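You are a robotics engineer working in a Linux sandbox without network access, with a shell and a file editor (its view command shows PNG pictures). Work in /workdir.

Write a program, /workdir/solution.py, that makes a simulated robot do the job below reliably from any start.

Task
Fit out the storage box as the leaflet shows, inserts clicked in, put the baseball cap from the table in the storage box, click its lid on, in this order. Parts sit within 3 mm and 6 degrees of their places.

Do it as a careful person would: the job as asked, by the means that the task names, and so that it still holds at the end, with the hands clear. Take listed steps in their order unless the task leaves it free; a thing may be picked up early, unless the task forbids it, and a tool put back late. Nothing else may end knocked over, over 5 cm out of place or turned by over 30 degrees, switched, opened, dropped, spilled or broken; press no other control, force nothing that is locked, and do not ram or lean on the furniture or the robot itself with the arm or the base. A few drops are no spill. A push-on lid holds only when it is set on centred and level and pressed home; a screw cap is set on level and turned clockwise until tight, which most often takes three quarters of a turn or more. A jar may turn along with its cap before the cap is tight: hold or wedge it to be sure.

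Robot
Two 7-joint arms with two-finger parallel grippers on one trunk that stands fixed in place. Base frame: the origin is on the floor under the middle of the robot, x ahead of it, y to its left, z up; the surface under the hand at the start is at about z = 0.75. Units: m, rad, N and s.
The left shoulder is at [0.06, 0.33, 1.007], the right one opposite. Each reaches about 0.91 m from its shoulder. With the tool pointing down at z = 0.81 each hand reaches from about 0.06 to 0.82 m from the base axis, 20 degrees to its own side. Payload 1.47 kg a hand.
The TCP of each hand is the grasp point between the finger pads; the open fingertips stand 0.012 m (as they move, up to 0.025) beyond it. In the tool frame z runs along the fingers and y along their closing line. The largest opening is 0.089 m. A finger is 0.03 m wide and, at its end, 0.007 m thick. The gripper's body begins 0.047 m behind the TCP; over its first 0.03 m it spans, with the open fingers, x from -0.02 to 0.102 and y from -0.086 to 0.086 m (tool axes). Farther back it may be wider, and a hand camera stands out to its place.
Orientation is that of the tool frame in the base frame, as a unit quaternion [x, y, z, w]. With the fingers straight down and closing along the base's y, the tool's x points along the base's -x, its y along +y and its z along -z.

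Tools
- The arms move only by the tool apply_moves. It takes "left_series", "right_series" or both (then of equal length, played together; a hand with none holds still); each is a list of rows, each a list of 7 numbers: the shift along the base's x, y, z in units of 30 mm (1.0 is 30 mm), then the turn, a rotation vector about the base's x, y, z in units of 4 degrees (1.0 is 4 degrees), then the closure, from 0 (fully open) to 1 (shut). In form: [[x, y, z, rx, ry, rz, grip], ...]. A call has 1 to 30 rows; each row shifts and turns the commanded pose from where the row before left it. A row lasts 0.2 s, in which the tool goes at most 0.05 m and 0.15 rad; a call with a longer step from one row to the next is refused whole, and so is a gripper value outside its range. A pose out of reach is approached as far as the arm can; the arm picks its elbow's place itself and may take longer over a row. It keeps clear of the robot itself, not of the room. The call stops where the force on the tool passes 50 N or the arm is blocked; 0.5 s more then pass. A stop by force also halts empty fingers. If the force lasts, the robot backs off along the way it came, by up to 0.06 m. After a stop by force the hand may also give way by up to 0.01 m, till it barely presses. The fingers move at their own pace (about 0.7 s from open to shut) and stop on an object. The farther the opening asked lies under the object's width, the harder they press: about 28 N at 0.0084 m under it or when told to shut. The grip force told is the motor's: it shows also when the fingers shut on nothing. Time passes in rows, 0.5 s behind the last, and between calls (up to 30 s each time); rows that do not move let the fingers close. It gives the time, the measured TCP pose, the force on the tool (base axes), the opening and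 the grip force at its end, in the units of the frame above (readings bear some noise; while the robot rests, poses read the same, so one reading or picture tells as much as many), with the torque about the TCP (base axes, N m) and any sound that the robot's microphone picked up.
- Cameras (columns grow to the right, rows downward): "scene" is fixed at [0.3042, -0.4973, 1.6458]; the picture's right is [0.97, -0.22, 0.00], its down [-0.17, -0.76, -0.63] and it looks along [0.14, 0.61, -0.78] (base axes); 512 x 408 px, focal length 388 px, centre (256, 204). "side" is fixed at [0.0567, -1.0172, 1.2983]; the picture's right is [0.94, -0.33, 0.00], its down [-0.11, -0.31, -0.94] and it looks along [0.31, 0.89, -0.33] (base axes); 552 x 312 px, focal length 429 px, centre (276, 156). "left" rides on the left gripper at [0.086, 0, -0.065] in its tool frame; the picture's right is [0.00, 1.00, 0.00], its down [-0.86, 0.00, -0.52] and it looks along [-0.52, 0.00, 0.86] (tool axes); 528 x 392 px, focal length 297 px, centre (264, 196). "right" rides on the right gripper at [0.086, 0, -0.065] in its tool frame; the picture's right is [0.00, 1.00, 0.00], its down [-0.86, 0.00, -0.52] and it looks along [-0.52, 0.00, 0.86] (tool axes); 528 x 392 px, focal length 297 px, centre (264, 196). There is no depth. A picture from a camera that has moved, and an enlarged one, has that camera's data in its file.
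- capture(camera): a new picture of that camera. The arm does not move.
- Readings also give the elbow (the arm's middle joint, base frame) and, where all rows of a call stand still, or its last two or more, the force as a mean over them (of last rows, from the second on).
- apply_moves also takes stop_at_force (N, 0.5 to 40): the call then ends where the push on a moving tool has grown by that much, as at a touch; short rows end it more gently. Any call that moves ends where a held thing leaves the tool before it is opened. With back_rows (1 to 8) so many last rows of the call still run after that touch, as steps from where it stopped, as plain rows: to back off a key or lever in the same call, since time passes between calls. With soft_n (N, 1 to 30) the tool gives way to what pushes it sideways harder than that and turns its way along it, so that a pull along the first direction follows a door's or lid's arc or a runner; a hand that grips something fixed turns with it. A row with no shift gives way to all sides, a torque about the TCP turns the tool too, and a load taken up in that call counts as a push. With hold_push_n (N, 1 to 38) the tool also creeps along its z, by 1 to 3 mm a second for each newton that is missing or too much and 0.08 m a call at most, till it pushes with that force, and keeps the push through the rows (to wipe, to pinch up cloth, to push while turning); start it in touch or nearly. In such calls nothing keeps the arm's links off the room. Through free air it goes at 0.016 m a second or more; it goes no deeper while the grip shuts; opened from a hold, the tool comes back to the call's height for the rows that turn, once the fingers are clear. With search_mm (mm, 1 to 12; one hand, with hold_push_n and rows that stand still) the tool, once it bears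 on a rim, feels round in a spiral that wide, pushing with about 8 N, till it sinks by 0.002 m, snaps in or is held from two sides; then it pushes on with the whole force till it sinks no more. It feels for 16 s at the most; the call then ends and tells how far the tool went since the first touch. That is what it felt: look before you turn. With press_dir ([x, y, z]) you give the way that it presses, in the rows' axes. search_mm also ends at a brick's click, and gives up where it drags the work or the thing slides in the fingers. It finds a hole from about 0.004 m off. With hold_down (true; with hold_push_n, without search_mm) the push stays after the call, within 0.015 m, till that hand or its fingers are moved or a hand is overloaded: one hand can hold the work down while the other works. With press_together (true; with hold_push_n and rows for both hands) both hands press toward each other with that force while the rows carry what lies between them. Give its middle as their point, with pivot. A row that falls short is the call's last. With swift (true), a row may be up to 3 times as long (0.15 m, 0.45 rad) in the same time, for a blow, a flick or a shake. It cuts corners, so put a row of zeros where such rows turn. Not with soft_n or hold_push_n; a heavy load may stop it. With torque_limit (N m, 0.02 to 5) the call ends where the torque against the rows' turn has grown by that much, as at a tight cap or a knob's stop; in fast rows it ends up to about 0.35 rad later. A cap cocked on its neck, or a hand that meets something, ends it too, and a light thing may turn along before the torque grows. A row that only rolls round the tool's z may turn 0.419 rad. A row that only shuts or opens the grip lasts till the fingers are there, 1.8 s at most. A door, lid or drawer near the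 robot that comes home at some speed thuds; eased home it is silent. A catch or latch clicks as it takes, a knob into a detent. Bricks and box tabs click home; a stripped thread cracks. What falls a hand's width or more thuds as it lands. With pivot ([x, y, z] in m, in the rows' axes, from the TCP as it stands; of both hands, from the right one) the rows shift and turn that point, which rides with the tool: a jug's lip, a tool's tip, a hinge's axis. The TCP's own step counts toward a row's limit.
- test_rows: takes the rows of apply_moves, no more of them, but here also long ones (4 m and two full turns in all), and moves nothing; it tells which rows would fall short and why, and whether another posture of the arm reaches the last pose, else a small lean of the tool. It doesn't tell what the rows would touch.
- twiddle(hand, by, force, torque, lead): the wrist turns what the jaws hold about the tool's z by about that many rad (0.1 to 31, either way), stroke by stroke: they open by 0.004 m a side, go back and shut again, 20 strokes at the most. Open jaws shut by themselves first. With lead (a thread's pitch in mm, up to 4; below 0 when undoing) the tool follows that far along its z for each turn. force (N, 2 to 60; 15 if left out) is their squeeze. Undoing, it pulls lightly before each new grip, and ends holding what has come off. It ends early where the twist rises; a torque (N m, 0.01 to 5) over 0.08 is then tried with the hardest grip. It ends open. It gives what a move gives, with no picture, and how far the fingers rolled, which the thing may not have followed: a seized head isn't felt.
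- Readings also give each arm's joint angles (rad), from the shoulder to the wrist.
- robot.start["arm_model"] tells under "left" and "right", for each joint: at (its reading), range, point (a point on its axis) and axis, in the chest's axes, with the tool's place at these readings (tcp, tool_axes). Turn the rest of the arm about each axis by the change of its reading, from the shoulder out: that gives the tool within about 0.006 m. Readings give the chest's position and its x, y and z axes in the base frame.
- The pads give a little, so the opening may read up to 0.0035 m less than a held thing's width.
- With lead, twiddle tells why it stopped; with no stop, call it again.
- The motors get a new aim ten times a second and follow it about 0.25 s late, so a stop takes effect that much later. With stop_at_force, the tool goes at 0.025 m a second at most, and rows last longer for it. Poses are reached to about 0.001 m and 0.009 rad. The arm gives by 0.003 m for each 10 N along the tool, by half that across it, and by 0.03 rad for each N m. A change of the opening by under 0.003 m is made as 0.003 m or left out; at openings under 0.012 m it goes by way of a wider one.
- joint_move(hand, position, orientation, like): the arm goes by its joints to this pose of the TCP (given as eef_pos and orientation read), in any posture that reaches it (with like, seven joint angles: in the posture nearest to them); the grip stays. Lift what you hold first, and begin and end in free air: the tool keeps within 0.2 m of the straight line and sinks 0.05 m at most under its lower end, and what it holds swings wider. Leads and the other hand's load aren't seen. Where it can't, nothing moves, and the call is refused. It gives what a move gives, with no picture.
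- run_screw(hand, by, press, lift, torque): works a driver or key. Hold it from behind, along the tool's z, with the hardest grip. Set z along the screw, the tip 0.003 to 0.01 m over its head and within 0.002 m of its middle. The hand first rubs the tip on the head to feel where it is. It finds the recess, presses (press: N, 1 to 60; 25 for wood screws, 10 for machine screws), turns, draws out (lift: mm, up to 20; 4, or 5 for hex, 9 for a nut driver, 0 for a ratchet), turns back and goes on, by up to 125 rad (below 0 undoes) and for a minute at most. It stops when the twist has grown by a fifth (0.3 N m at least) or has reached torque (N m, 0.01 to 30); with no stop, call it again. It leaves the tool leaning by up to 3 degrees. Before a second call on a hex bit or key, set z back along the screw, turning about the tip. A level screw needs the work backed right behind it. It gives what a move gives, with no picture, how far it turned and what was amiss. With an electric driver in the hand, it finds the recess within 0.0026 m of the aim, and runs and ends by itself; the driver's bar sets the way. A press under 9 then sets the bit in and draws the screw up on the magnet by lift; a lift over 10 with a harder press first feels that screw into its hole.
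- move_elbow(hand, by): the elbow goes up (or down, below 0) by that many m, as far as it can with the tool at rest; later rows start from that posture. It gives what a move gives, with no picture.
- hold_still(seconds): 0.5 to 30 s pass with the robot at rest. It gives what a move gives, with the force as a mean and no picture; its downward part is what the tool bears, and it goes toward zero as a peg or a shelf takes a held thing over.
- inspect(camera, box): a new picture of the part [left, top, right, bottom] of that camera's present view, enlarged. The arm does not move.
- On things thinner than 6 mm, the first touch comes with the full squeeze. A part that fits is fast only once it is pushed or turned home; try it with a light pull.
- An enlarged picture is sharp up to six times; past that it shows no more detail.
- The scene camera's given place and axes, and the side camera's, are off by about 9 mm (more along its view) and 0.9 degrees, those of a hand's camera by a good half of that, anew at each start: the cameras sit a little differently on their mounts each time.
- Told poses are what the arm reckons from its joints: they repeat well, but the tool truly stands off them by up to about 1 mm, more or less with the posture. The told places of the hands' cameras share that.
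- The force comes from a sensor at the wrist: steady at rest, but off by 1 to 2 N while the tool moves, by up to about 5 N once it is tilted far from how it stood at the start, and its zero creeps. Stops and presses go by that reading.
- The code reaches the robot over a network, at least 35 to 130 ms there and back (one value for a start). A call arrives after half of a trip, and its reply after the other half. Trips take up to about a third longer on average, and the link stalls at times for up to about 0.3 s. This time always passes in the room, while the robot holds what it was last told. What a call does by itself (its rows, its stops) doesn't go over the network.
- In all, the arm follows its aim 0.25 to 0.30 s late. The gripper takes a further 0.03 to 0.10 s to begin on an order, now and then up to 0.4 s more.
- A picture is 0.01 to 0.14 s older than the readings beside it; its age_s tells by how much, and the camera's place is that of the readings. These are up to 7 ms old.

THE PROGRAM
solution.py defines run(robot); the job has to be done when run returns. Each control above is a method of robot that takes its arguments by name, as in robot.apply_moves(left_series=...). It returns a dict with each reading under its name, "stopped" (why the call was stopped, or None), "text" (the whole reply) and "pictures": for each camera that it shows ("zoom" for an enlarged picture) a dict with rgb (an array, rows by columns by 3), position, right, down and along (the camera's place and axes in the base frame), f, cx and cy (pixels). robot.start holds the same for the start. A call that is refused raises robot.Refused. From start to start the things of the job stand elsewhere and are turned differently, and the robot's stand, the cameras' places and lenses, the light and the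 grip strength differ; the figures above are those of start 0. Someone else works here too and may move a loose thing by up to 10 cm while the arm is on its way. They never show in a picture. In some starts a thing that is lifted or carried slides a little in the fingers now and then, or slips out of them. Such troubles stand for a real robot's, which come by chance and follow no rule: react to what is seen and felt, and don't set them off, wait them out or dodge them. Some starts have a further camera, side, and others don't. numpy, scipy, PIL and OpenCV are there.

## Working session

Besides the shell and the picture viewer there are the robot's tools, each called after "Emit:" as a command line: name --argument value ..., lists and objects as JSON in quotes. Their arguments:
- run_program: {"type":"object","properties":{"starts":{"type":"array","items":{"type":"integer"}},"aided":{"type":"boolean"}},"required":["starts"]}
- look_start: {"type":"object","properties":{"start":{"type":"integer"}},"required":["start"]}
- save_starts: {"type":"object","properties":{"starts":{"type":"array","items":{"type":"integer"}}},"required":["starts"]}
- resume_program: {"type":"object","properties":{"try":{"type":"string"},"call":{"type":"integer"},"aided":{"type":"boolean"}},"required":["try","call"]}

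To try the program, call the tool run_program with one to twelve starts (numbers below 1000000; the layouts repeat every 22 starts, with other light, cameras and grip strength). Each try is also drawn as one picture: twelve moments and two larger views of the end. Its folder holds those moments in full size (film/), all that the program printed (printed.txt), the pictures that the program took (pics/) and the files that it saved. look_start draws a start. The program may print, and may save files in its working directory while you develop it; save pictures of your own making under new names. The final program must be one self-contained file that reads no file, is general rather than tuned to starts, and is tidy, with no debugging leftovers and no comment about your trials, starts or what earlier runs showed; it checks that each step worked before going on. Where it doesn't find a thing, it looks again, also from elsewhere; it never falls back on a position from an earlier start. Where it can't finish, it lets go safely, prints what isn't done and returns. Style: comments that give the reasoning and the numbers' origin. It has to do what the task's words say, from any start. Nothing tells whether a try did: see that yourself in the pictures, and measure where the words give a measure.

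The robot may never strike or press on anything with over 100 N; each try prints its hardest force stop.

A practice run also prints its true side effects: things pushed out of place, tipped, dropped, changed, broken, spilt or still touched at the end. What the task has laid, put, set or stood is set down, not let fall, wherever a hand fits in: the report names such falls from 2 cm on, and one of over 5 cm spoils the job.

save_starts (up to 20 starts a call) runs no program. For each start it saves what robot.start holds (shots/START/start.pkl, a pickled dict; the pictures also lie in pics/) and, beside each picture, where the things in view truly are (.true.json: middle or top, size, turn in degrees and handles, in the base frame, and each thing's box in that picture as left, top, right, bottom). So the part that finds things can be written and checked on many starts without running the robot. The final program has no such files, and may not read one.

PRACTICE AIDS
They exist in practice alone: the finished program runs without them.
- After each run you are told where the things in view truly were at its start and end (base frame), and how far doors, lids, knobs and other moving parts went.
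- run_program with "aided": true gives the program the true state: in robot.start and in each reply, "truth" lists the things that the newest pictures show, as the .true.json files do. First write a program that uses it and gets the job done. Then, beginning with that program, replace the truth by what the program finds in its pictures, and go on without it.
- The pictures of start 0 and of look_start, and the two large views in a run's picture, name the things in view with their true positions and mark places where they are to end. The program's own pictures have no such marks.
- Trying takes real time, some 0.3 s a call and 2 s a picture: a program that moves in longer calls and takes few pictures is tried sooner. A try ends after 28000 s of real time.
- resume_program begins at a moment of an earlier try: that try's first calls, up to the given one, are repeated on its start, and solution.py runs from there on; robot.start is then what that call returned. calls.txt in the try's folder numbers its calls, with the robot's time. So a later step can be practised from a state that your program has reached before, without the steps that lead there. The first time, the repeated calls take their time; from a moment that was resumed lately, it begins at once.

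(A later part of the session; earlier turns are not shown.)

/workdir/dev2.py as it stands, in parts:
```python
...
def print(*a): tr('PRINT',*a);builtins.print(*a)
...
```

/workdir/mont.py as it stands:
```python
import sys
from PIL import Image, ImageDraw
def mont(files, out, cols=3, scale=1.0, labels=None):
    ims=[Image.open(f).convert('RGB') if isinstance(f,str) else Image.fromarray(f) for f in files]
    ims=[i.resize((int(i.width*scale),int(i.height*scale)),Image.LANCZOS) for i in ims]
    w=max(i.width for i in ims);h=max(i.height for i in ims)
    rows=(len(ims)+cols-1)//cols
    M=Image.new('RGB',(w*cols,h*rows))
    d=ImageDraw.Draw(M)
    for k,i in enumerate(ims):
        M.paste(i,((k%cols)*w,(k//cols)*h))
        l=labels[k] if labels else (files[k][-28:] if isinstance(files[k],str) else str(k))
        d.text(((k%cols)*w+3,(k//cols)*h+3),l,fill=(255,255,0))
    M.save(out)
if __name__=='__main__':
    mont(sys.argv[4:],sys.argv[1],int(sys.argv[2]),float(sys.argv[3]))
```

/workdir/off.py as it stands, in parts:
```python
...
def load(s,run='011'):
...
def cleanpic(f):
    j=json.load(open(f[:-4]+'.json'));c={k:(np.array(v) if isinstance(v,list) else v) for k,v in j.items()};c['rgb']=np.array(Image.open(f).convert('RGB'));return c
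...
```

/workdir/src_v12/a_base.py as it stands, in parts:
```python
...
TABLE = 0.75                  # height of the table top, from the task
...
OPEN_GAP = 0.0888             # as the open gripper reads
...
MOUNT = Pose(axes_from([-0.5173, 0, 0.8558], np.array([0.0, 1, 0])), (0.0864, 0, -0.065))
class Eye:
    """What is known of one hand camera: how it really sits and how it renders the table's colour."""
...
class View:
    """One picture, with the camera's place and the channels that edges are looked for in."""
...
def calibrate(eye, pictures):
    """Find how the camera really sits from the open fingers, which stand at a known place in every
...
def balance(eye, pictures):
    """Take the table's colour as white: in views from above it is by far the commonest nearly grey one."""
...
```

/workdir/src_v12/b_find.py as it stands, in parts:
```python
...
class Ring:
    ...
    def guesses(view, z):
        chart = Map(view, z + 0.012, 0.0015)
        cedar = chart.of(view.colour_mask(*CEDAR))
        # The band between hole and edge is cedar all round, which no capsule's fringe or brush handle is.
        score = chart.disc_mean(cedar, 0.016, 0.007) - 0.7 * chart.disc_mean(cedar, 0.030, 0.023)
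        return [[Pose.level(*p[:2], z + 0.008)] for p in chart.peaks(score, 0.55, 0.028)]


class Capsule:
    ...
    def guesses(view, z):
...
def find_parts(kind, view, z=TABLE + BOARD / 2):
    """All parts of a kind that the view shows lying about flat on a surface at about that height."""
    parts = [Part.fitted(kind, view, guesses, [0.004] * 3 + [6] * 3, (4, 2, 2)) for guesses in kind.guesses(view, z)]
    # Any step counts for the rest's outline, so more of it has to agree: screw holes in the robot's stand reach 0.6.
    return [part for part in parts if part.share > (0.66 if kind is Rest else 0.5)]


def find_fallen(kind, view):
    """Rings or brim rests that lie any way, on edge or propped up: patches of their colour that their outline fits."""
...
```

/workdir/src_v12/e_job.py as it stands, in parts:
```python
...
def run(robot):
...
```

Emit:
run_program --starts '[128,136,137,138,139,140,141,142,143,144,145,150]'

```text
start 128: the program ran to its end; ended at 1183 s after 772 calls; force stops 0; side effects: none; picture: runs/050_start128/film.png
truly, at the start (base frame, m): storage box middle [0.625, 0.391, 0.8], turned -89.0 degrees; crown support middle [0.528, 0.126, 0.778], turned 75.0 degrees; brim rest middle [0.371, -0.211, 0.768], turned -143.0 degrees; cedar ring middle [0.309, 0.109, 0.764], turned 97.0 degrees; drying capsule middle [0.477, -0.065, 0.768], turned -112.0 degrees; cedar ring middle [0.523, -0.222, 0.764], turned -162.0 degrees; drying capsule middle [0.329, -0.038, 0.768], turned 86.0 degrees; baseball cap middle [0.713, 0.145, 0.769], its own corners [[0.576, 0.224, 0.754], [0.576, 0.078, 0.768], [0.791, 0.069, 0.76], [0.788, 0.199, 0.752]], 73% lying open; storage box top [0.625, 0.391, 0.753], turned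 -89.0 degrees; box lid middle [0.568, 0.705, 0.758], turned -91.0 degrees; cap storage board middle [0.415, 0.015, 0.754], turned -90.0 degrees
truly, at the end (base frame, m): storage box middle [0.642, 0.386, 0.8], turned -90.0 degrees; crown support middle [0.643, 0.387, 0.774], turned -90.0 degrees; brim rest middle [0.545, 0.386, 0.765], turned -90.0 degrees; cedar ring middle [0.651, 0.387, 0.763], turned 99.0 degrees; drying capsule middle [0.693, 0.387, 0.77], turned 156.0 degrees; cedar ring middle [0.735, 0.387, 0.763], turned -168.0 degrees; drying capsule middle [0.607, 0.386, 0.77], turned -117.0 degrees; baseball cap middle [0.658, 0.392, 0.787], its own corners [[0.508, 0.429, 0.771], [0.556, 0.294, 0.755], [0.762, 0.349, 0.788], [0.7, 0.435, 0.797]], 62% lying open; storage box top [0.642, 0.386, 0.753], turned -90.0 degrees; box lid middle [0.642, 0.386, 0.85], turned -89.0 degrees; cap brush middle [0.559, -0.528, 0.766], turned -62.0 degrees; lint roller roll middle [0.572, -0.707, 0.776], turned to 0.0 degrees (shut 0.0, open 360.0); cap storage leaflet middle [0.921, 0.463, 0.883], turned -90.0 degrees; lint roller middle [0.565, -0.758, 0.776], turned 82.0 degrees
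truly, parts that move: lint roller roll turns from 0 (shut) to 360 (open) degrees: 0 at the start, 0 to 0 on the way, 0 at the end
fitting a drying capsule: the drying capsule doesn't click in this way up
fitting a drying capsule: the drying capsule doesn't click in this way up
The box is fitted out, the cap is in it and the lid is clicked on.

start 136: the program ran to its end; ended at 1072 s after 675 calls; force stops 0; side effects: none; picture: runs/050_start136/film.png
truly, at the start (base frame, m): storage box middle [0.649, 0.307, 0.8], turned -88.0 degrees; crown support middle [0.556, -0.025, 0.779], turned 65.0 degrees; brim rest middle [0.371, -0.305, 0.768], turned 48.0 degrees; cedar ring middle [0.572, -0.261, 0.766], turned -65.0 degrees; drying capsule middle [0.453, -0.285, 0.768], turned -58.0 degrees; cedar ring middle [0.5, -0.21, 0.766], turned 147.0 degrees; drying capsule middle [0.513, -0.273, 0.768], turned 178.0 degrees; baseball cap middle [0.758, 0.049, 0.766], its own corners [[0.621, 0.13, 0.753], [0.622, -0.017, 0.762], [0.836, -0.028, 0.774], [0.833, 0.103, 0.756]], 72% lying open; storage box top [0.649, 0.307, 0.753], turned -88.0 degrees; box lid middle [0.588, 0.619, 0.758], turned -90.0 degrees; cap storage board middle [0.48, -0.08, 0.754], turned -92.0 degrees
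truly, at the end (base frame, m): storage box middle [0.664, 0.299, 0.8], turned -89.0 degrees; crown support middle [0.663, 0.3, 0.774], turned -88.0 degrees; brim rest middle [0.564, 0.297, 0.765], turned -88.0 degrees; cedar ring middle [0.755, 0.303, 0.763], turned -32.0 degrees; drying capsule middle [0.713, 0.301, 0.77], turned 170.0 degrees; cedar ring middle [0.671, 0.3, 0.763], turned -143.0 degrees; drying capsule middle [0.627, 0.299, 0.77], turned -134.0 degrees; baseball cap middle [0.675, 0.308, 0.789], its own corners [[0.525, 0.335, 0.769], [0.585, 0.205, 0.755], [0.784, 0.283, 0.793], [0.72, 0.333, 0.756]], 58% lying open; storage box top [0.664, 0.299, 0.753], turned -89.0 degrees; box lid middle [0.664, 0.299, 0.85], turned -90.0 degrees; cap brush middle [0.609, -0.628, 0.766], turned -62.0 degrees; cap storage leaflet middle [0.962, 0.439, 0.883], turned -85.0 degrees
fitting a drying capsule: the fingers missed the drying capsule
fitting a drying capsule: the drying capsule doesn't click in this way up
The box is fitted out, the cap is in it and the lid is clicked on.

start 137: the program ran to its end; ended at 1123 s after 793 calls; force stops 0; side effects: none; picture: runs/050_start137/film.png
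truly, at the start (base frame, m): storage box middle [0.62, 0.198, 0.8], turned -91.0 degrees; crown support middle [0.512, -0.113, 0.779], turned -127.0 degrees; brim rest middle [0.402, -0.42, 0.768], turned -59.0 degrees; cedar ring middle [0.359, -0.323, 0.766], turned -91.0 degrees; drying capsule middle [0.486, -0.359, 0.768], turned 168.0 degrees; cedar ring middle [0.429, -0.325, 0.766], turned -91.0 degrees; drying capsule middle [0.516, -0.404, 0.768], turned 160.0 degrees; baseball cap middle [0.712, -0.056, 0.775], its own corners [[0.571, 0.016, 0.76], [0.578, -0.124, 0.803], [0.79, -0.13, 0.76], [0.784, -0.001, 0.752]], 71% lying open; storage box top [0.62, 0.198, 0.753], turned -91.0 degrees; box lid middle [0.573, 0.513, 0.758], turned -93.0 degrees; cap storage board middle [0.431, -0.2, 0.754], turned -91.0 degrees
truly, at the end (base frame, m): storage box middle [0.62, 0.198, 0.8], turned -91.0 degrees; crown support middle [0.624, 0.197, 0.774], turned -91.0 degrees; brim rest middle [0.526, 0.199, 0.765], turned -91.0 degrees; cedar ring middle [0.632, 0.197, 0.763], turned -63.0 degrees; drying capsule middle [0.44, 0.182, 0.76], turned -104.0 degrees; cedar ring middle [0.716, 0.195, 0.763], turned -36.0 degrees; drying capsule middle [0.588, 0.198, 0.77], turned -153.0 degrees; baseball cap middle [0.712, -0.051, 0.764], its own corners [[0.575, 0.03, 0.753], [0.577, -0.117, 0.753], [0.791, -0.13, 0.764], [0.786, 0.001, 0.752]], 72% lying open; storage box top [0.62, 0.198, 0.753], turned -91.0 degrees; box lid middle [0.573, 0.513, 0.758], turned -93.0 degrees; cap brush middle [0.559, -0.728, 0.766], turned -62.0 degrees
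fitting a drying capsule: the drying capsule doesn't click in this way up
fitting a drying capsule: what the right hand held has slipped out
fitting a drying capsule: the drying capsule doesn't click in this way up
fitting a drying capsule: the drying capsule is no longer where it was
fitting a drying capsule: the drying capsule is nowhere to be seen
fitting a drying capsule: the drying capsule is nowhere to be seen
fitting a drying capsule: the drying capsule is nowhere to be seen
fitting a drying capsule: the drying capsule is nowhere to be seen
Not done: fitting a drying capsule; checking the inserts; centring the crown support; putting in the cap; clicking the lid on

start 138: the program ran to its end; ended at 995 s after 629 calls; force stops 0; side effects: none; picture: runs/050_start138/film.png
truly, at the start (base frame, m): storage box middle [0.575, 0.2, 0.8], turned -89.0 degrees; crown support middle [0.382, -0.049, 0.779], turned -98.0 degrees; brim rest middle [0.355, -0.436, 0.765], turned 5.0 degrees; cedar ring middle [0.306, -0.365, 0.766], turned -172.0 degrees; drying capsule middle [0.36, -0.385, 0.768], turned 15.0 degrees; cedar ring middle [0.447, -0.233, 0.766], turned 111.0 degrees; drying capsule middle [0.432, -0.3, 0.768], turned 101.0 degrees; baseball cap middle [0.661, -0.052, 0.767], its own corners [[0.522, 0.027, 0.759], [0.526, -0.12, 0.761], [0.74, -0.129, 0.768], [0.735, 0.002, 0.755]], 72% lying open; storage box top [0.575, 0.2, 0.753], turned -89.0 degrees; box lid middle [0.515, 0.513, 0.758], turned -91.0 degrees; cap storage board middle [0.374, -0.183, 0.754], turned -90.0 degrees
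truly, at the end (base frame, m): storage box middle [0.594, 0.192, 0.8], turned -89.0 degrees; crown support middle [0.595, 0.192, 0.774], turned -89.0 degrees; brim rest middle [0.496, 0.19, 0.765], turned -89.0 degrees; cedar ring middle [0.687, 0.194, 0.763], turned -108.0 degrees; drying capsule middle [0.645, 0.193, 0.77], turned 169.0 degrees; cedar ring middle [0.603, 0.192, 0.763], turned 173.0 degrees; drying capsule middle [0.559, 0.191, 0.77], turned -135.0 degrees; baseball cap middle [0.607, 0.201, 0.789], its own corners [[0.458, 0.231, 0.77], [0.512, 0.099, 0.755], [0.714, 0.166, 0.795], [0.65, 0.226, 0.756]], 60% lying open; storage box top [0.594, 0.192, 0.753], turned -89.0 degrees; box lid middle [0.594, 0.192, 0.85], turned -89.0 degrees; cap brush middle [0.509, -0.728, 0.766], turned -62.0 degrees; cap storage leaflet middle [0.876, 0.258, 0.883], turned -90.0 degrees
truly, parts that move: lint roller roll turns from 0 (shut) to 360 (open) degrees: 0 at the start, 0 to 0 on the way, 0 at the end
fitting a drying capsule: the drying capsule doesn't click in this way up
fitting a drying capsule: the drying capsule is no longer where it was
The box is fitted out, the cap is in it and the lid is clicked on.

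start 139: the program ran to its end; ended at 776 s after 502 calls; force stops 0; side effects: none; picture: runs/050_start139/film.png
truly, at the start (base frame, m): storage box middle [0.619, 0.294, 0.8], turned -88.0 degrees; crown support middle [0.54, 0.047, 0.78], turned -96.0 degrees; brim rest middle [0.432, -0.334, 0.768], turned -156.0 degrees; cedar ring middle [0.493, -0.253, 0.766], turned 120.0 degrees; drying capsule middle [0.549, -0.296, 0.768], turned -64.0 degrees; cedar ring middle [0.562, -0.112, 0.766], turned -90.0 degrees; drying capsule middle [0.382, -0.123, 0.768], turned -44.0 degrees; baseball cap middle [0.766, 0.047, 0.774], its own corners [[0.629, 0.127, 0.779], [0.634, -0.018, 0.783], [0.843, -0.033, 0.765], [0.835, 0.097, 0.759]], 68% lying open; storage box top [0.619, 0.294, 0.753], turned -88.0 degrees; box lid middle [0.556, 0.606, 0.758], turned -90.0 degrees; cap storage board middle [0.466, -0.094, 0.754], turned -84.0 degrees
truly, at the end (base frame, m): storage box middle [0.637, 0.288, 0.8], turned -88.0 degrees; crown support middle [0.636, 0.289, 0.774], turned -88.0 degrees; brim rest middle [0.538, 0.286, 0.765], turned 92.0 degrees; cedar ring middle [0.728, 0.292, 0.763], turned 167.0 degrees; drying capsule middle [0.686, 0.291, 0.77], turned -93.0 degrees; cedar ring middle [0.644, 0.289, 0.763], turned -42.0 degrees; drying capsule middle [0.6, 0.288, 0.77], turned 166.0 degrees; baseball cap middle [0.65, 0.295, 0.787], its own corners [[0.499, 0.328, 0.771], [0.551, 0.194, 0.755], [0.757, 0.252, 0.787], [0.688, 0.328, 0.756]], 61% lying open; storage box top [0.637, 0.288, 0.753], turned -88.0 degrees; box lid middle [0.637, 0.288, 0.85], turned -89.0 degrees; cap storage leaflet middle [0.931, 0.271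, 0.883], turned -86.0 degrees; cap brush middle [0.609, -0.628, 0.766], turned -62.0 degrees; lint roller roll middle [0.622, -0.807, 0.776], turned to 0.0 degrees (shut 0.0, open 360.0)
truly, parts that move: lint roller roll turns from 0 (shut) to 360 (open) degrees: 0 at the start, 0 to 0 on the way, 0 at the end
The box is fitted out, the cap is in it and the lid is clicked on.

start 140: the program ran to its end; ended at 1178 s after 784 calls; force stops 0; side effects: none; picture: runs/050_start140/film.png
truly, at the start (base frame, m): storage box middle [0.653, 0.207, 0.8], turned -89.0 degrees; crown support middle [0.527, -0.048, 0.779], turned 78.0 degrees; brim rest middle [0.456, -0.418, 0.768], turned 113.0 degrees; cedar ring middle [0.391, -0.312, 0.766], turned -97.0 degrees; drying capsule middle [0.381, -0.237, 0.768], turned 39.0 degrees; cedar ring middle [0.452, -0.311, 0.766], turned 9.0 degrees; drying capsule middle [0.358, -0.401, 0.768], turned -144.0 degrees; baseball cap middle [0.762, -0.052, 0.769], its own corners [[0.623, 0.027, 0.76], [0.625, -0.119, 0.767], [0.84, -0.129, 0.766], [0.836, 0.002, 0.754]], 73% lying open; storage box top [0.653, 0.207, 0.753], turned -89.0 degrees; box lid middle [0.595, 0.52, 0.758], turned -91.0 degrees; cap storage board middle [0.475, -0.196, 0.754], turned -97.0 degrees
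truly, at the end (base frame, m): storage box middle [0.669, 0.205, 0.8], turned -89.0 degrees; crown support middle [0.67, 0.206, 0.774], turned -89.0 degrees; brim rest middle [0.571, 0.204, 0.765], turned 91.0 degrees; cedar ring middle [0.762, 0.209, 0.763], turned -26.0 degrees; drying capsule middle [0.634, 0.206, 0.77], turned -162.0 degrees; cedar ring middle [0.678, 0.207, 0.763], turned 25.0 degrees; drying capsule middle [0.72, 0.208, 0.77], turned -171.0 degrees; baseball cap middle [0.682, 0.214, 0.788], its own corners [[0.532, 0.244, 0.77], [0.588, 0.112, 0.755], [0.79, 0.178, 0.794], [0.724, 0.239, 0.756]], 60% lying open; storage box top [0.669, 0.205, 0.753], turned -89.0 degrees; box lid middle [0.669, 0.205, 0.85], turned -90.0 degrees; cap storage leaflet middle [0.965, 0.206, 0.883], turned -84.0 degrees; cap brush middle [0.609, -0.728, 0.766], turned -62.0 degrees
fitting a brim rest: the brim rest is no longer where it was
fitting a cedar ring: what the left hand held has slipped out
fitting a drying capsule: the drying capsule doesn't click in this way up
fitting a drying capsule: the drying capsule doesn't click in this way up
The box is fitted out, the cap is in it and the lid is clicked on.

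start 141: the program ran to its end; ended at 1346 s after 873 calls; force stops 0; side effects: none; picture: runs/050_start141/film.png
truly, at the start (base frame, m): storage box middle [0.457, 0.298, 0.8], turned -90.0 degrees; crown support middle [0.4, 0.08, 0.779], turned 91.0 degrees; brim rest middle [0.294, -0.309, 0.768], turned -45.0 degrees; cedar ring middle [0.272, -0.2, 0.766], turned -92.0 degrees; drying capsule middle [0.408, -0.244, 0.768], turned 54.0 degrees; cedar ring middle [0.407, -0.331, 0.763], turned -1.0 degrees; drying capsule middle [0.345, -0.199, 0.768], turned -114.0 degrees; baseball cap middle [0.66, 0.045, 0.766], its own corners [[0.522, 0.125, 0.766], [0.525, -0.022, 0.757], [0.74, -0.03, 0.768], [0.734, 0.101, 0.756]], 73% lying open; storage box top [0.457, 0.298, 0.753], turned -90.0 degrees; box lid middle [0.405, 0.613, 0.758], turned -92.0 degrees; cap storage board middle [0.346, -0.077, 0.754], turned -92.0 degrees
truly, at the end (base frame, m): storage box middle [0.478, 0.289, 0.8], turned -90.0 degrees; crown support middle [0.479, 0.29, 0.774], turned -90.0 degrees; brim rest middle [0.381, 0.29, 0.765], turned -90.0 degrees; cedar ring middle [0.487, 0.29, 0.763], turned -38.0 degrees; drying capsule middle [0.529, 0.29, 0.77], turned 150.0 degrees; cedar ring middle [0.571, 0.29, 0.763], turned -1.0 degrees; drying capsule middle [0.443, 0.29, 0.77], turned -99.0 degrees; baseball cap middle [0.493, 0.297, 0.788], its own corners [[0.344, 0.332, 0.771], [0.394, 0.198, 0.755], [0.599, 0.257, 0.792], [0.538, 0.322, 0.756]], 61% lying open; storage box top [0.478, 0.289, 0.753], turned -90.0 degrees; box lid middle [0.478, 0.289, 0.85], turned -89.0 degrees; cap brush middle [0.509, -0.628, 0.766], turned -62.0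 degrees; lint roller roll middle [0.522, -0.807, 0.776], turned to 0.0 degrees (shut 0.0, open 360.0); lint roller middle [0.515, -0.858, 0.776], turned 82.0 degrees; sponge middle [0.69, -0.685, 0.766]
truly, parts that move: lint roller roll turns from 0 (shut) to 360 (open) degrees: 0 at the start, 0 to 0 on the way, 0 at the end
fitting a brim rest: what the left hand held has slipped out
fitting a drying capsule: what the left hand held has slipped out
fitting a drying capsule: what the left hand held has slipped out
fitting a drying capsule: the drying capsule doesn't click in this way up
fitting a drying capsule: what the left hand held has slipped out
fitting a drying capsule: the drying capsule doesn't click in this way up
fitting a drying capsule: the drying capsule doesn't click in this way up
fitting a drying capsule: what the right hand held has slipped out
The box is fitted out, the cap is in it and the lid is clicked on.

start 142: the program ran to its end; ended at 1177 s after 761 calls; force stops 0; side effects: none; picture: runs/050_start142/film.png
truly, at the start (base frame, m): storage box middle [0.559, 0.252, 0.8], turned -89.0 degrees; crown support middle [0.464, -0.042, 0.779], turned -126.0 degrees; brim rest middle [0.31, -0.295, 0.768], turned -85.0 degrees; cedar ring middle [0.403, -0.263, 0.766], turned 86.0 degrees; drying capsule middle [0.417, -0.341, 0.768], turned 33.0 degrees; cedar ring middle [0.492, -0.387, 0.764], turned -152.0 degrees; drying capsule middle [0.557, -0.391, 0.76], turned -41.0 degrees; baseball cap middle [0.712, 0.0, 0.766], its own corners [[0.577, 0.084, 0.753], [0.574, -0.063, 0.762], [0.788, -0.079, 0.769], [0.788, 0.052, 0.754]], 73% lying open; storage box top [0.559, 0.252, 0.753], turned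 -89.0 degrees; box lid middle [0.503, 0.565, 0.758], turned -91.0 degrees; cap storage board middle [0.411, -0.138, 0.754], turned -92.0 degrees
truly, at the end (base frame, m): storage box middle [0.57, 0.267, 0.8], turned -86.0 degrees; crown support middle [0.571, 0.267, 0.774], turned -86.0 degrees; brim rest middle [0.473, 0.261, 0.765], turned -86.0 degrees; cedar ring middle [0.579, 0.268, 0.763], turned 149.0 degrees; drying capsule middle [0.535, 0.265, 0.77], turned -130.0 degrees; cedar ring middle [0.663, 0.273, 0.763], turned 5.0 degrees; drying capsule middle [0.621, 0.27, 0.77], turned -63.0 degrees; baseball cap middle [0.584, 0.276, 0.789], its own corners [[0.433, 0.299, 0.77], [0.496, 0.17, 0.755], [0.692, 0.244, 0.791], [0.626, 0.304, 0.756]], 60% lying open; storage box top [0.57, 0.267, 0.753], turned -86.0 degrees; box lid middle [0.57, 0.267, 0.85], turned -87.0 degrees; cap brush middle [0.559, -0.678, 0.766], turned -62.0 degrees; cap storage leaflet middle [0.907, 0.391, 0.883], turned -83.0 degrees; lint roller roll middle [0.572, -0.857, 0.776], turned to 0.0 degrees (shut 0.0, open 360.0)
truly, parts that move: lint roller roll turns from 0 (shut) to 360 (open) degrees: 0 at the start, 0 to 0 on the way, 0 at the end
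laying in the crown support: what the left hand held has slipped out
fitting a drying capsule: the drying capsule doesn't click in this way up
fitting a drying capsule: what the right hand held has slipped out
fitting a drying capsule: what the left hand held has slipped out
fitting a drying capsule: the support is no longer where it was
The box is fitted out, the cap is in it and the lid is clicked on.

start 143: the program ran to its end; ended at 918 s after 631 calls; force stops 0; side effects: none; picture: runs/050_start143/film.png
truly, at the start (base frame, m): storage box middle [0.649, 0.302, 0.8], turned -90.0 degrees; crown support middle [0.458, 0.009, 0.779], turned -5.0 degrees; brim rest middle [0.398, -0.324, 0.768], turned -39.0 degrees; cedar ring middle [0.364, -0.216, 0.766], turned -89.0 degrees; drying capsule middle [0.52, -0.326, 0.768], turned 12.0 degrees; cedar ring middle [0.434, -0.214, 0.766], turned -89.0 degrees; drying capsule middle [0.479, -0.264, 0.768], turned -70.0 degrees; baseball cap middle [0.759, 0.046, 0.764], its own corners [[0.622, 0.127, 0.753], [0.624, -0.02, 0.752], [0.838, -0.03, 0.77], [0.834, 0.101, 0.756]], 72% lying open; storage box top [0.649, 0.302, 0.753], turned -90.0 degrees; box lid middle [0.597, 0.616, 0.758], turned -92.0 degrees; cap storage board middle [0.432, -0.089, 0.754], turned -89.0 degrees
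truly, at the end (base frame, m): storage box middle [0.659, 0.292, 0.8], turned -91.0 degrees; crown support middle [0.66, 0.292, 0.774], turned -91.0 degrees; brim rest middle [0.562, 0.295, 0.765], turned -92.0 degrees; cedar ring middle [0.668, 0.292, 0.763], turned -32.0 degrees; drying capsule middle [0.71, 0.291, 0.77], turned 146.0 degrees; cedar ring middle [0.752, 0.29, 0.763], turned -43.0 degrees; drying capsule middle [0.624, 0.293, 0.77], turned -95.0 degrees; baseball cap middle [0.672, 0.295, 0.79], its own corners [[0.524, 0.336, 0.77], [0.572, 0.202, 0.755], [0.777, 0.261, 0.785], [0.72, 0.324, 0.756]], 59% lying open; storage box top [0.659, 0.292, 0.753], turned -91.0 degrees; box lid middle [0.659, 0.292, 0.85], turned -91.0 degrees; cap brush middle [0.609, -0.628, 0.766], turned -62.0 degrees; cap storage leaflet middle [0.973, 0.238, 0.883], turned -91.0 degrees; lint roller roll middle [0.622, -0.807, 0.776], turned to 0.0 degrees (shut 0.0, open 360.0)
truly, parts that move: lint roller roll turns from 0 (shut) to 360 (open) degrees: 0 at the start, 0 to 0 on the way, 0 at the end
fitting a cedar ring: the cedar ring is no longer where it was
fitting a drying capsule: the drying capsule doesn't click in this way up
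The box is fitted out, the cap is in it and the lid is clicked on.

start 144: the program ran to its end; ended at 508 s after 359 calls; force stops 0; side effects: none; picture: runs/050_start144/film.png
truly, at the start (base frame, m): storage box middle [0.563, 0.208, 0.8], turned -88.0 degrees; crown support middle [0.349, -0.089, 0.779], turned 3.0 degrees; brim rest middle [0.329, -0.372, 0.768], turned 3.0 degrees; cedar ring middle [0.266, -0.303, 0.766], turned -66.0 degrees; drying capsule middle [0.409, -0.406, 0.768], turned 170.0 degrees; cedar ring middle [0.36, -0.296, 0.766], turned -87.0 degrees; drying capsule middle [0.433, -0.33, 0.768], turned 160.0 degrees; baseball cap middle [0.659, -0.054, 0.764], its own corners [[0.522, 0.027, 0.753], [0.524, -0.12, 0.752], [0.738, -0.13, 0.77], [0.734, 0.001, 0.755]], 73% lying open; storage box top [0.563, 0.208, 0.753], turned -88.0 degrees; box lid middle [0.5, 0.52, 0.758], turned -90.0 degrees; cap storage board middle [0.354, -0.171, 0.754], turned -87.0 degrees
truly, at the end (base frame, m): storage box middle [0.563, 0.209, 0.8], turned -88.0 degrees; crown support middle [0.564, 0.21, 0.774], turned -88.0 degrees; brim rest middle [0.466, 0.206, 0.765], turned -88.0 degrees; cedar ring middle [0.266, -0.303, 0.766], turned -66.0 degrees; drying capsule middle [0.409, -0.406, 0.768], turned 170.0 degrees; cedar ring middle [0.572, 0.21, 0.763], turned -38.0 degrees; drying capsule middle [0.433, -0.33, 0.768], turned 160.0 degrees; baseball cap middle [0.659, -0.054, 0.764], its own corners [[0.522, 0.027, 0.753], [0.524, -0.12, 0.752], [0.738, -0.13, 0.77], [0.734, 0.001, 0.755]], 73% lying open; storage box top [0.563, 0.209, 0.753], turned -88.0 degrees; box lid middle [0.5, 0.52, 0.758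], turned -90.0 degrees; cap brush middle [0.509, -0.728, 0.766], turned -62.0 degrees
truly, parts that move: lint roller roll turns from 0 (shut) to 360 (open) degrees: 0 at the start, 0 to 0 on the way, 0 at the end
fitting a cedar ring: the cedar ring is nowhere to be seen
fitting a cedar ring: the cedar ring is nowhere to be seen
fitting a cedar ring: the cedar ring is nowhere to be seen
fitting a cedar ring: the cedar ring is nowhere to be seen
Not done: fitting a cedar ring; fitting a drying capsule; fitting a drying capsule; checking the inserts; centring the crown support; putting in the cap; clicking the lid on

start 145: the program ran to its end; ended at 889 s after 586 calls; force stops 0; side effects: none; picture: runs/050_start145/film.png
truly, at the start (base frame, m): storage box middle [0.613, 0.258, 0.8], turned -88.0 degrees; crown support middle [0.418, -0.041, 0.779], turned 1.0 degrees; brim rest middle [0.345, -0.329, 0.768], turned 170.0 degrees; cedar ring middle [0.356, -0.236, 0.766], turned -57.0 degrees; drying capsule middle [0.509, -0.342, 0.768], turned 127.0 degrees; cedar ring middle [0.42, -0.248, 0.766], turned -89.0 degrees; drying capsule middle [0.485, -0.286, 0.768], turned -143.0 degrees; baseball cap middle [0.709, -0.004, 0.764], its own corners [[0.572, 0.077, 0.753], [0.574, -0.07, 0.752], [0.788, -0.08, 0.77], [0.784, 0.051, 0.755]], 73% lying open; storage box top [0.613, 0.258, 0.753], turned -88.0 degrees; box lid middle [0.55, 0.57, 0.758], turned -90.0 degrees; cap storage board middle [0.418, -0.123, 0.754], turned -89.0 degrees
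truly, at the end (base frame, m): storage box middle [0.623, 0.251, 0.8], turned -89.0 degrees; crown support middle [0.625, 0.251, 0.774], turned -89.0 degrees; brim rest middle [0.526, 0.249, 0.765], turned 91.0 degrees; cedar ring middle [0.632, 0.252, 0.763], turned -26.0 degrees; drying capsule middle [0.674, 0.253, 0.77], turned -104.0 degrees; cedar ring middle [0.716, 0.254, 0.763], turned -28.0 degrees; drying capsule middle [0.589, 0.251, 0.77], turned 169.0 degrees; baseball cap middle [0.635, 0.257, 0.791], its own corners [[0.485, 0.288, 0.769], [0.541, 0.157, 0.755], [0.741, 0.229, 0.788], [0.681, 0.284, 0.756]], 59% lying open; storage box top [0.623, 0.251, 0.753], turned -89.0 degrees; box lid middle [0.623, 0.251, 0.85], turned -89.0 degrees; cap brush middle [0.559, -0.678, 0.766], turned -62.0 degrees; cap storage leaflet middle [0.919, 0.372, 0.883], turned -90.0 degrees; lint roller roll middle [0.572, -0.857, 0.776], turned to 0.0 degrees (shut 0.0, open 360.0)
truly, parts that move: lint roller roll turns from 0 (shut) to 360 (open) degrees: 0 at the start, 0 to 0 on the way, 0 at the end
fitting a drying capsule: the drying capsule doesn't click in this way up
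The box is fitted out, the cap is in it and the lid is clicked on.

start 150: the program ran to its end; ended at 1332 s after 861 calls; force stops 0; side effects: none; picture: runs/050_start150/film.png
truly, at the start (base frame, m): storage box middle [0.625, 0.391, 0.8], turned -89.0 degrees; crown support middle [0.528, 0.126, 0.778], turned 75.0 degrees; brim rest middle [0.371, -0.211, 0.768], turned -143.0 degrees; cedar ring middle [0.309, 0.109, 0.764], turned 97.0 degrees; drying capsule middle [0.477, -0.065, 0.768], turned -112.0 degrees; cedar ring middle [0.523, -0.222, 0.764], turned -162.0 degrees; drying capsule middle [0.329, -0.038, 0.768], turned 86.0 degrees; baseball cap middle [0.713, 0.145, 0.769], its own corners [[0.576, 0.224, 0.754], [0.576, 0.078, 0.768], [0.791, 0.069, 0.76], [0.788, 0.199, 0.752]], 73% lying open; storage box top [0.625, 0.391, 0.753], turned -89.0 degrees; box lid middle [0.568, 0.705, 0.758], turned -91.0 degrees; cap storage board middle [0.415, 0.015, 0.754], turned -90.0 degrees
truly, at the end (base frame, m): storage box middle [0.642, 0.393, 0.8], turned -90.0 degrees; crown support middle [0.642, 0.393, 0.774], turned -89.0 degrees; brim rest middle [0.544, 0.392, 0.765], turned -90.0 degrees; cedar ring middle [0.65, 0.393, 0.763], turned 97.0 degrees; drying capsule middle [0.692, 0.393, 0.77], turned -158.0 degrees; cedar ring middle [0.734, 0.394, 0.763], turned -149.0 degrees; drying capsule middle [0.606, 0.392, 0.77], turned -142.0 degrees; baseball cap middle [0.658, 0.398, 0.79], its own corners [[0.508, 0.432, 0.771], [0.564, 0.3, 0.755], [0.743, 0.358, 0.771], [0.699, 0.434, 0.756]], 57% lying open; storage box top [0.642, 0.393, 0.753], turned -90.0 degrees; box lid middle [0.642, 0.393,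 0.85], turned -89.0 degrees; cap brush middle [0.559, -0.528, 0.766], turned -62.0 degrees; lint roller roll middle [0.572, -0.707, 0.776], turned to 0.0 degrees (shut 0.0, open 360.0); cap storage leaflet middle [0.921, 0.463, 0.883], turned -90.0 degrees
truly, parts that move: lint roller roll turns from 0 (shut) to 360 (open) degrees: 0 at the start, 0 to 0 on the way, 0 at the end
fitting a brim rest: the brim rest is no longer where it was
fitting a drying capsule: the drying capsule doesn't click in this way up
fitting a drying capsule: the drying capsule doesn't click in this way up
The box is fitted out, the cap is in it and the lid is clicked on.
```

```bash
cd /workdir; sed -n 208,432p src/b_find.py
```

```text
    return shifts[np.argmax(scores, axis=1)] - [0.0007, 0]


def lathe(profile, count=36):
    """The corners of a round solid from its (radius, height) pairs."""
    return np.concatenate([circle(r, z, count=count)[0] for r, z in profile])


def holes(view, pose, radius, z, centres, least):
    """The contours of dark holes through a part with faces at z and -z; none if both are seen too much edge on."""
    face = unit(pose.inverse()(view.camera.t))[2]
    rims = [circle(radius, np.copysign(z, face), centre, round(radius / 0.00028)) for centre in centres]
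    return [Contour(*rim, view.grey, "rise", least) for rim in rims if abs(face) > 0.4]


OVER = Pose(turn([1, 0, 0], 180))


class Part:
    """An insert: its kind, its pose and how well that fitted. Each kind's frame has z along its holes or
    its axis, and its origin `middle` above the underside. Capsules and rings look the same both ways up;
    `sure` tells that z is known to point to the end that has to be on top."""

    def __init__(self, kind, pose, share=0.0, sure=False):
        self.kind, self.pose, self.share, self.sure = kind, pose, share, sure

    @classmethod
    def fitted(cls, kind, view, guesses, leeway, reaches, contours=None):
        fits = [fit_pose([view], guess, contours or kind.contours, leeway, reaches) for guess in guesses]
        pose, share, _ = max(fits, key=lambda fit: fit[1])
        return cls(kind, pose, share)

    @property
    def t(self):
        return self.pose.t

    @property
    def corners(self):
        return self.pose(self.kind.corners)

    @property
    def lying(self):
        """Whether it is on its side. The flatter a part, the nearer to that it has to be to stay there."""
        if self.kind is Rest:
            return abs(self.pose.R[2, 1]) > 0.8
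        return abs(self.pose.R[2, 2]) < {Capsule: 0.7, Ring: 0.5, Support: 0}[self.kind]

    @property
    def upside_down(self):
        return (self.sure or self.kind is Rest) and not self.lying and self.pose.tilt > 90

    @property
    def height(self):
        return self.kind.width if self.lying else 2 * self.kind.middle

    @property
    def yaw(self):
        """The bearing of its length, or of a lying cylinder's axis."""
        if self.kind in (Rest, Support):
            return self.pose.yaw
        return bearing(self.pose.R[:, 2]) if self.lying else 0.0

    def follow(self, earlier):
        """Take over which end is which from an earlier sight of the same part."""
        agreement = self.pose.R[:, 2] @ earlier.pose.R[:, 2]
        self.sure = earlier.sure and abs(agreement) > 0.5
        if agreement < -0.5:
            self.pose = self.pose * OVER

    def overlap(self, view):
        """How well its outline and the patch of its colour in a view cover each other, from 0 to 1."""
        outline = cv2.convexHull(np.round(view.project(self.corners)).astype(np.int32))
        inside = cv2.fillConvexPoly(np.zeros(view.grey.shape, np.uint8), outline, 1)
        patch = view.colour_mask(*self.kind.colour) * cv2.dilate(inside, np.ones((17, 17), np.uint8))
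        return (patch * inside).sum() / max(1, np.maximum(patch, inside).sum())

    def shows_in(self, view):
        """Whether the view has the part's colour over most of where the part should be."""
        pixels = view.project(self.pose(0.7 * self.kind.corners))
        coloured = view.sample(view.colour_mask(*self.kind.colour), pixels)
        return coloured.sum() > 0.5 * view.sample(view.free, pixels).sum()


# Each kind tells its width between the jaws, its outlines, and how it can slide when held: the pads fix all
# but the two shifts and the turn in their own plane.

class Support:
    name, width, middle, colour = "crown support", 0.004, 0.0, BLUE
    corners = SUPPORT_OUTLINE[0] * [1, 1, 0]
    slide = (0.001, 0.005, 0.004, 5, 0.7, 0.7)
    contours = held_contours = staticmethod(support_contours)


class Ring:
    name, width, middle, colour = "cedar ring", 0.037, 0.008, CEDAR
    corners = lathe([(0.0189, -0.008), (0.0189, 0.008)])
    slide = (0.003, 0.001, 0.003, 0.5, 4, 0)
    rim = circle(0.0189, 0.008, count=40)

    @classmethod
    def contours(cls, view, pose):
        return [silhouette(view, pose, cls.corners, view.warmth, 1.5)] + holes(view, pose, 0.0055, 0.008, [(0, 0)], 2)

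    @classmethod
    def held_contours(cls, view, pose):
        # The top lies in the gripper's shadow, darker than its side and than anything behind it.
        return cls.contours(view, pose) + [Contour(*cls.rim, np.log(view.grey + 10), "rise", 0.02)]

    @staticmethod
    def guesses(view, z):
        chart = Map(view, z + 0.012, 0.0015)
        cedar = chart.of(view.colour_mask(*CEDAR))
        # The band between hole and edge is cedar all round, which no capsule's fringe or brush handle is.
        score = chart.disc_mean(cedar, 0.016, 0.007) - 0.7 * chart.disc_mean(cedar, 0.030, 0.023)
        return [[Pose.level(*p[:2], z + 0.008)] for p in chart.peaks(score, 0.55, 0.028)]


class Capsule:
    name, width, middle, colour = "drying capsule", 0.020, 0.015, ORANGE
    corners = lathe([(0.0084, -0.015), (0.00995, -0.013), (0.00995, 0.013), (0.0084, 0.015)], 24)
    # The fingers hide its sides, so depth and tilt can't be told apart. What counts is where its foot is.
    slide = (0.004, 0.0005, 0, 0, 0, 0)

    @classmethod
    def contours(cls, view, pose):
        return [silhouette(view, pose, cls.corners, view.warmth, 2.5)]

    @classmethod
    def held_contours(cls, view, pose):
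        whole = silhouette(view, pose, cls.corners, view.warmth, 1.5, 96)
        foot = whole.points[:, 2] < -0.012
        # Below nil the channel would also fall from a socket's dark hollow to its blue rim.
        warmth = np.maximum(view.warmth, 0)
        return [Contour(whole.points[foot], whole.normals[foot], warmth, "fall", 1.5, whole.tangents[foot])]

    @staticmethod
    def guesses(view, z):
        chart = Map(view, z + 0.012, 0.001)
        orange = chart.of(view.colour_mask(*ORANGE))
        # Orange over about its own width, and none beyond its length.
        score = chart.disc_mean(orange, 0.013) - 1.5 * chart.disc_mean(orange, 0.032, 0.024)
        found = []
        for peak in chart.peaks(score, 0.3, 0.022):
            middle, longest = chart.blob(orange, peak, 0.021)
            lying = [Pose(axes_from(heading(longest + a), UP), (*middle, z + 0.010)) for a in (0, -40, 40)]
            found.append(lying + [Pose.level(*middle, z + 0.015)])
        return found


class Rest:
    name, width, middle, colour = "brim rest", 0.032, 0.010, PALE
    slide = (0.003, 0.001, 0.003, 3, 4, 0.5)
    corners = np.array([[s * x, y, z] for s in (-1, 1) for y in (-0.016, 0.016)
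                        for x, z in ((0.055, -0.010), (0.055, -0.003), (0.046, 0.003), (0.038, 0.007), (0.029, 0.010))])

    @classmethod
    def contours(cls, view, pose):
        outline = silhouette(view, pose, cls.corners, np.log(view.grey + 10), 0.012, kind="step")
        return [outline] + holes(view, pose, 0.0045, 0.010, [(-0.022, 0), (0.022, 0)], 1.5)

    held_contours = contours

    @staticmethod
    def guesses(view, z):
        chart = Map(view, z + 0.020, 0.001)
        log = chart.of(np.log(view.grey + 10))
        pale = chart.of(view.colour_mask(*PALE))
        # Two dark holes 44 mm apart, each with the pale grey top all round it.
        depth = chart.disc_mean(log, 0.011, 0.007) - chart.disc_mean(log, 0.003)
        dark = chart.peaks(depth * (chart.disc_mean(pale, 0.011, 0.007) > 0.7), 0.25, 0.012, 30)
        pairs = [(a, b) for k, a in enumerate(dark) for b in dark[:k] if abs(np.linalg.norm(a - b) - 0.044) < 0.005]
        even = np.sqrt(np.maximum(chart.disc_mean(log ** 2, 0.011) - chart.disc_mean(log, 0.011) ** 2, 0))
        tops = [Pose.level(*(a + b) / 2, bearing(a - b)) for a, b in pairs if chart.value(even, (a + b) / 2) < 0.08]
        # With one side on the board's edge it is rolled by up to 22 degrees.
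        # Upside down it shows the same holes, and only a close view tells that its ends are then nearer.
        return [[top * Pose(turn([1, 0, 0], roll)) * Pose(None, -0.010 * UP) * over for roll in (0, -18, 18)
                 for over in (Pose(), OVER)[:1 + (view.pixel_size(top.t) < MM)]] for top in tops]


def find_parts(kind, view, z=TABLE + BOARD / 2):
    """All parts of a kind that the view shows lying about flat on a surface at about that height."""
    parts = [Part.fitted(kind, view, guesses, [0.004] * 3 + [6] * 3, (4, 2, 2)) for guesses in kind.guesses(view, z)]
    # Any step counts for the rest's outline, so more of it has to agree: screw holes in the robot's stand reach 0.6.
    return [part for part in parts if part.share > (0.66 if kind is Rest else 0.5)]


def find_fallen(kind, view):
    """Rings or brim rests that lie any way, on edge or propped up: patches of their colour that their outline fits."""
    chart = Map(view, TABLE + 0.02, 0.001)
    patches = chart.disc_mean(chart.of(view.colour_mask(*kind.colour)), 0.005) > 0.6
    _, labels, stats, _ = cv2.connectedComponentsWithStats(patches.astype(np.uint8))
    size, found = np.sort(np.ptp(kind.corners, axis=0)) / chart.cell, []
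    cut = np.unique(labels[chart.disc_mean(chart.free, 0.004) < 0.99])          # by the picture's edge or a finger
    for label, (_, _, columns, rows, area) in enumerate(stats):
        # From any side it shows about its length times one of its other two sizes.
        if label not in cut and 0.5 * size[0] < area / size[2] < 2 * size[1] and max(columns, rows) < 1.4 * size[2]:
            middle, longest = chart.blob(labels == label)
            pixel = view.project(np.r_[middle, chart.z])
            # Its length lies along the patch, level or slanting, on the floor or up on the support's ribs.
            guesses = [Pose(turn(UP, longest) @ turn([0, 1, 0], pitch) @ turn([1, 0, 0], roll),
                            view.at_height(pixel, TABLE + z))
                       for pitch, z in ((0, 0.018), (0, 0.05), (-30, 0.035), (30, 0.035))
                       for roll in (range(0, 360, 45) if kind is Rest else range(-60, 91, 30))]
            parts = [Part.fitted(kind, view, [guess], [0.004, 0.004, 0.01, 12, 12, 12], (6, 3, 2, 2))
                     for guess in guesses]
            part = max(parts, key=lambda part: part.share + part.overlap(view))
            if part.share > 0.65 and part.overlap(view) > 0.75 and part.corners[:, 2].min() > TABLE - 0.012:
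                found.append(part)
    return found


def find_table_edge(view, lid):
    """The y of the table's left edge, which runs along x; None where the view doesn't show it.
    It is the first long step beyond the lid's right side to something darker and less blue: the floor."""
    chart = Map(view, TABLE, 0.002)
    points = chart.point(*np.indices(chart.free.shape)[::-1])[2:-2]
    use = chart.free[:-4] & chart.free[4:] & (np.abs(points[..., 0] - lid.t[0] - 0.05) < 0.18)
    darker, greyer = (np.array([np.median(fall[ok]) if ok.sum() > 40 else 0 for fall, ok in zip(m[:-4] - m[4:], use)])
                      for m in (chart.of(np.log(view.grey + 10)), chart.of(view.blue)))
    ys = points[:, 0, 1]
    # The floor is darker by 7 % at least; a shadow on the table is darker too, but as blue as before.
    steps = np.nonzero((darker > 0.07) & (greyer > 0.02) & (ys > lid.t[1] - LID_SIZE[0]))[0]
    return ys[steps[steps < steps[0] + 4]].mean() if len(steps) else None
```

```bash
cd /workdir; python3 - <<'E'
import glob,json,numpy as np
for r in('050_start144','050_start137'):
    L=sorted(glob.glob(f'runs/{r}/pics/*.json'),key=lambda f:int(f.split('/')[-1].split('_')[0]))
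    o=[]
    for f in L:
        j=json.load(open(f));n=f.split('/')[-1][:-5]
        if 'position' in j: o.append('%s(%.2f,%.2f,%.2f)'%(n.replace('_left','L').replace('_right','R'),*j['position']))
    print(r,len(o),' '.join(o[4:42] if '144' in r else o[-66:-32]))
E
```

```text
050_start144 80 006R(0.42,-0.36,1.17) 009R(0.45,-0.12,1.17) 016L(0.50,0.00,1.17) 019L(0.58,0.30,1.17) 023L(0.56,0.21,1.13) 027L(0.64,-0.00,1.11) 030L(0.64,-0.05,1.11) 033L(0.35,-0.09,1.11) 038L(0.30,0.04,0.92) 051L(0.69,0.26,0.98) 070L(0.57,0.21,1.11) 073L(0.64,-0.06,1.11) 080R(0.45,-0.37,0.97) 086R(0.41,-0.37,0.90) 108R(0.38,-0.00,1.00) 117L(0.43,0.04,0.92) 127L(0.47,0.15,0.98) 129L(0.47,0.15,0.89) 161R(0.49,-0.30,0.97) 169L(0.40,-0.33,0.93) 178L(0.62,0.21,0.99) 181L(0.62,0.21,0.90) 217R(0.40,-0.62,1.11) 220R(0.27,-0.30,1.20) 223R(0.40,-0.62,1.11) 227R(0.42,-0.36,1.17) 230R(0.40,-0.62,1.11) 233R(0.45,-0.12,1.17) 236R(0.35,-0.55,1.17) 240R(0.40,-0.62,1.11) 243R(0.50,-0.00,1.17) 246R(0.70,-0.25,1.17) 252L(0.32,0.15,1.17) 255L(0.72,0.05,1.17) 258L(0.58,0.30,1.17) 262L(0.50,0.62,1.17) 267L(0.56,0.21,1.11) 270L(0.46,0.62,1.00)
050_start137 128 557L(0.43,0.00,1.00) 564R(0.35,0.08,0.86) 584R(0.46,-0.00,1.00) 591L(0.51,0.01,0.94) 597L(0.62,0.20,1.11) 601L(0.46,0.01,1.00) 605L(0.42,-0.07,1.00) 610L(0.45,-0.10,0.94) 618L(0.63,0.20,1.00) 620L(0.63,0.20,0.91) 654L(0.43,-0.20,1.00) 656L(0.43,-0.20,1.20) 659L(0.50,0.18,0.99) 663L(0.45,-0.12,1.17) 666L(0.50,0.18,0.99) 673R(0.42,-0.36,1.17) 676R(0.50,-0.00,1.17) 679R(0.70,-0.25,1.17) 682R(0.35,-0.55,1.17) 687L(0.32,0.15,1.17) 690L(0.51,0.18,0.99) 694L(0.72,0.05,1.17) 697L(0.58,0.30,1.17) 700L(0.50,0.62,1.17) 706L(0.62,0.20,1.11) 709L(0.46,0.62,1.00) 711L(0.46,0.62,1.20) 714L(0.50,0.62,1.17) 717L(0.58,0.30,1.17) 720L(0.32,0.15,1.17) 723L(0.51,0.18,0.99) 727L(0.50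,0.00,1.17) 730L(0.72,0.05,1.17) 733L(0.45,-0.12,1.17)
```

```bash
cd /workdir; A=runs/050_start144/pics; B=runs/050_start137/pics; python3 mont.py /tmp/a.png 4 .9 $A/006_right.png $A/161_right.png $A/217_right.png $A/220_right.png $B/654_left.png $B/659_left.png $B/687_left.png $B/690_left.png; cat > t94.py <<'E'
from off import *
def rview(run,n,h):
    if (run,h) not in off_e:
        ps=[cleanpic(f) for f in sorted(glob.glob(f'/workdir/runs/{run}/pics/*_{h}.png'))[1:3]];e=off_e[run,h]=Eye();calibrate(e,ps);balance(e,ps)
    c=cleanpic(f'/workdir/runs/{run}/pics/{n:03d}_{h}.png');R=np.c_[c['right'],c['down'],c['along']]@MOUNT.R.T
    return View(c,off_e[run,h],c['position']-R@MOUNT.t,OPEN_GAP)
off_e={}
if __name__=='__main__':
  for run,kind,L in(('050_start144',Ring,[(6,'right'),(9,'right'),(161,'right'),(217,'right'),(220,'right'),(227,'right'),(236,'right')]),('050_start137',Capsule,[(654,'left'),(656,'left'),(659,'left'),(663,'left'),(687,'left'),(690,'left'),(697,'left')])):
    for n,h in L:
        v=rview(run,n,h);print(run[-3:],n,v.camera.t,'along',v.camera.R[:,2],'guess',[g[0].t for g in kind.guesses(v,TABLE+.004)],'parts',[(p.t,round(p.share,2)) for p in find_parts(kind,v)],'fallen',[(p.t,round(p.share,2)) for p in find_fallen(kind,v)] if kind is Ring else '')
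E
python3 t94.py
```

```text
144 6 [ 0.42 -0.36  1.17] along [ 0.01  0.01 -1.  ] guess [array([ 0.36, -0.3 ,  0.76]), array([ 0.27, -0.3 ,  0.76])] parts [(array([ 0.36, -0.29,  0.76]), np.float64(1.0)), (array([ 0.27, -0.3 ,  0.76]), np.float64(0.96))] fallen [(array([ 0.27, -0.3 ,  0.76]), np.float64(0.96)), (array([ 0.36, -0.29,  0.76]), np.float64(1.0))]
144 9 [ 0.45 -0.12  1.17] along [ 0.    0.01 -1.  ] guess [array([ 0.36, -0.29,  0.76])] parts [(array([ 0.36, -0.3 ,  0.76]), np.float64(1.0))] fallen []
144 161 [ 0.48 -0.29  0.97] along [-0.5   0.01 -0.87] guess [array([ 0.36, -0.3 ,  0.76]), array([ 0.26, -0.3 ,  0.76])] parts [(array([ 0.36, -0.29,  0.76]), np.float64(1.0)), (array([ 0.26, -0.3 ,  0.76]), np.float64(1.0))] fallen [(array([ 0.27, -0.3 ,  0.76]), np.float64(1.0)), (array([ 0.36, -0.29,  0.76]), np.float64(1.0))]
144 217 [ 0.4  -0.62  1.11] along [-0.14  0.13 -0.98] guess [] parts [] fallen []
144 220 [ 0.26 -0.3   1.2 ] along [ 0.    0.01 -1.  ] guess [array([ 0.27, -0.3 ,  0.76])] parts [(array([ 0.27, -0.3 ,  0.76]), np.float64(1.0))] fallen [(array([ 0.27, -0.3 ,  0.76]), np.float64(1.0))]
144 227 [ 0.42 -0.36  1.17] along [-0.    0.01 -1.  ] guess [array([ 0.27, -0.3 ,  0.76])] parts [(array([ 0.27, -0.3 ,  0.76]), np.float64(1.0))] fallen [(array([ 0.27, -0.3 ,  0.76]), np.float64(1.0))]
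144 236 [ 0.35 -0.55  1.17] along [ 0.    0.01 -1.  ] guess [array([ 0.27, -0.31,  0.76])] parts [(array([ 0.27, -0.3 ,  0.76]), np.float64(1.0))] fallen []
137 654 [ 0.43 -0.2   1.  ] along [ 0.02  0.   -1.  ] guess [] parts [] fallen 
137 656 [ 0.43 -0.2   1.2 ] along [ 0.01  0.   -1.  ] guess [array([0.44, 0.17, 0.76])] parts [(array([0.44, 0.18, 0.77]), np.float64(0.87))] fallen 
137 659 [0.5  0.18 0.99] along [-0.25 -0.   -0.97] guess [] parts [] fallen 
137 663 [ 0.45 -0.12  1.17] along [ 0.01  0.   -1.  ] guess [array([0.59, 0.21, 0.76]), array([0.43, 0.17, 0.76])] parts [(array([0.59, 0.2 , 0.76]), np.float64(1.0)), (array([0.44, 0.18, 0.76]), np.float64(0.83))] fallen 
137 687 [0.32 0.15 1.17] along [ 0.01 -0.   -1.  ] guess [array([0.44, 0.18, 0.76])] parts [(array([0.44, 0.18, 0.76]), np.float64(0.98))] fallen 
137 690 [0.5  0.18 0.99] along [-0.25  0.   -0.97] guess [] parts [] fallen 
137 697 [0.58 0.3  1.17] along [ 0.01  0.   -1.  ] guess [array([0.59, 0.19, 0.76])] parts [(array([0.59, 0.2 , 0.77]), np.float64(1.0))] fallen 
```

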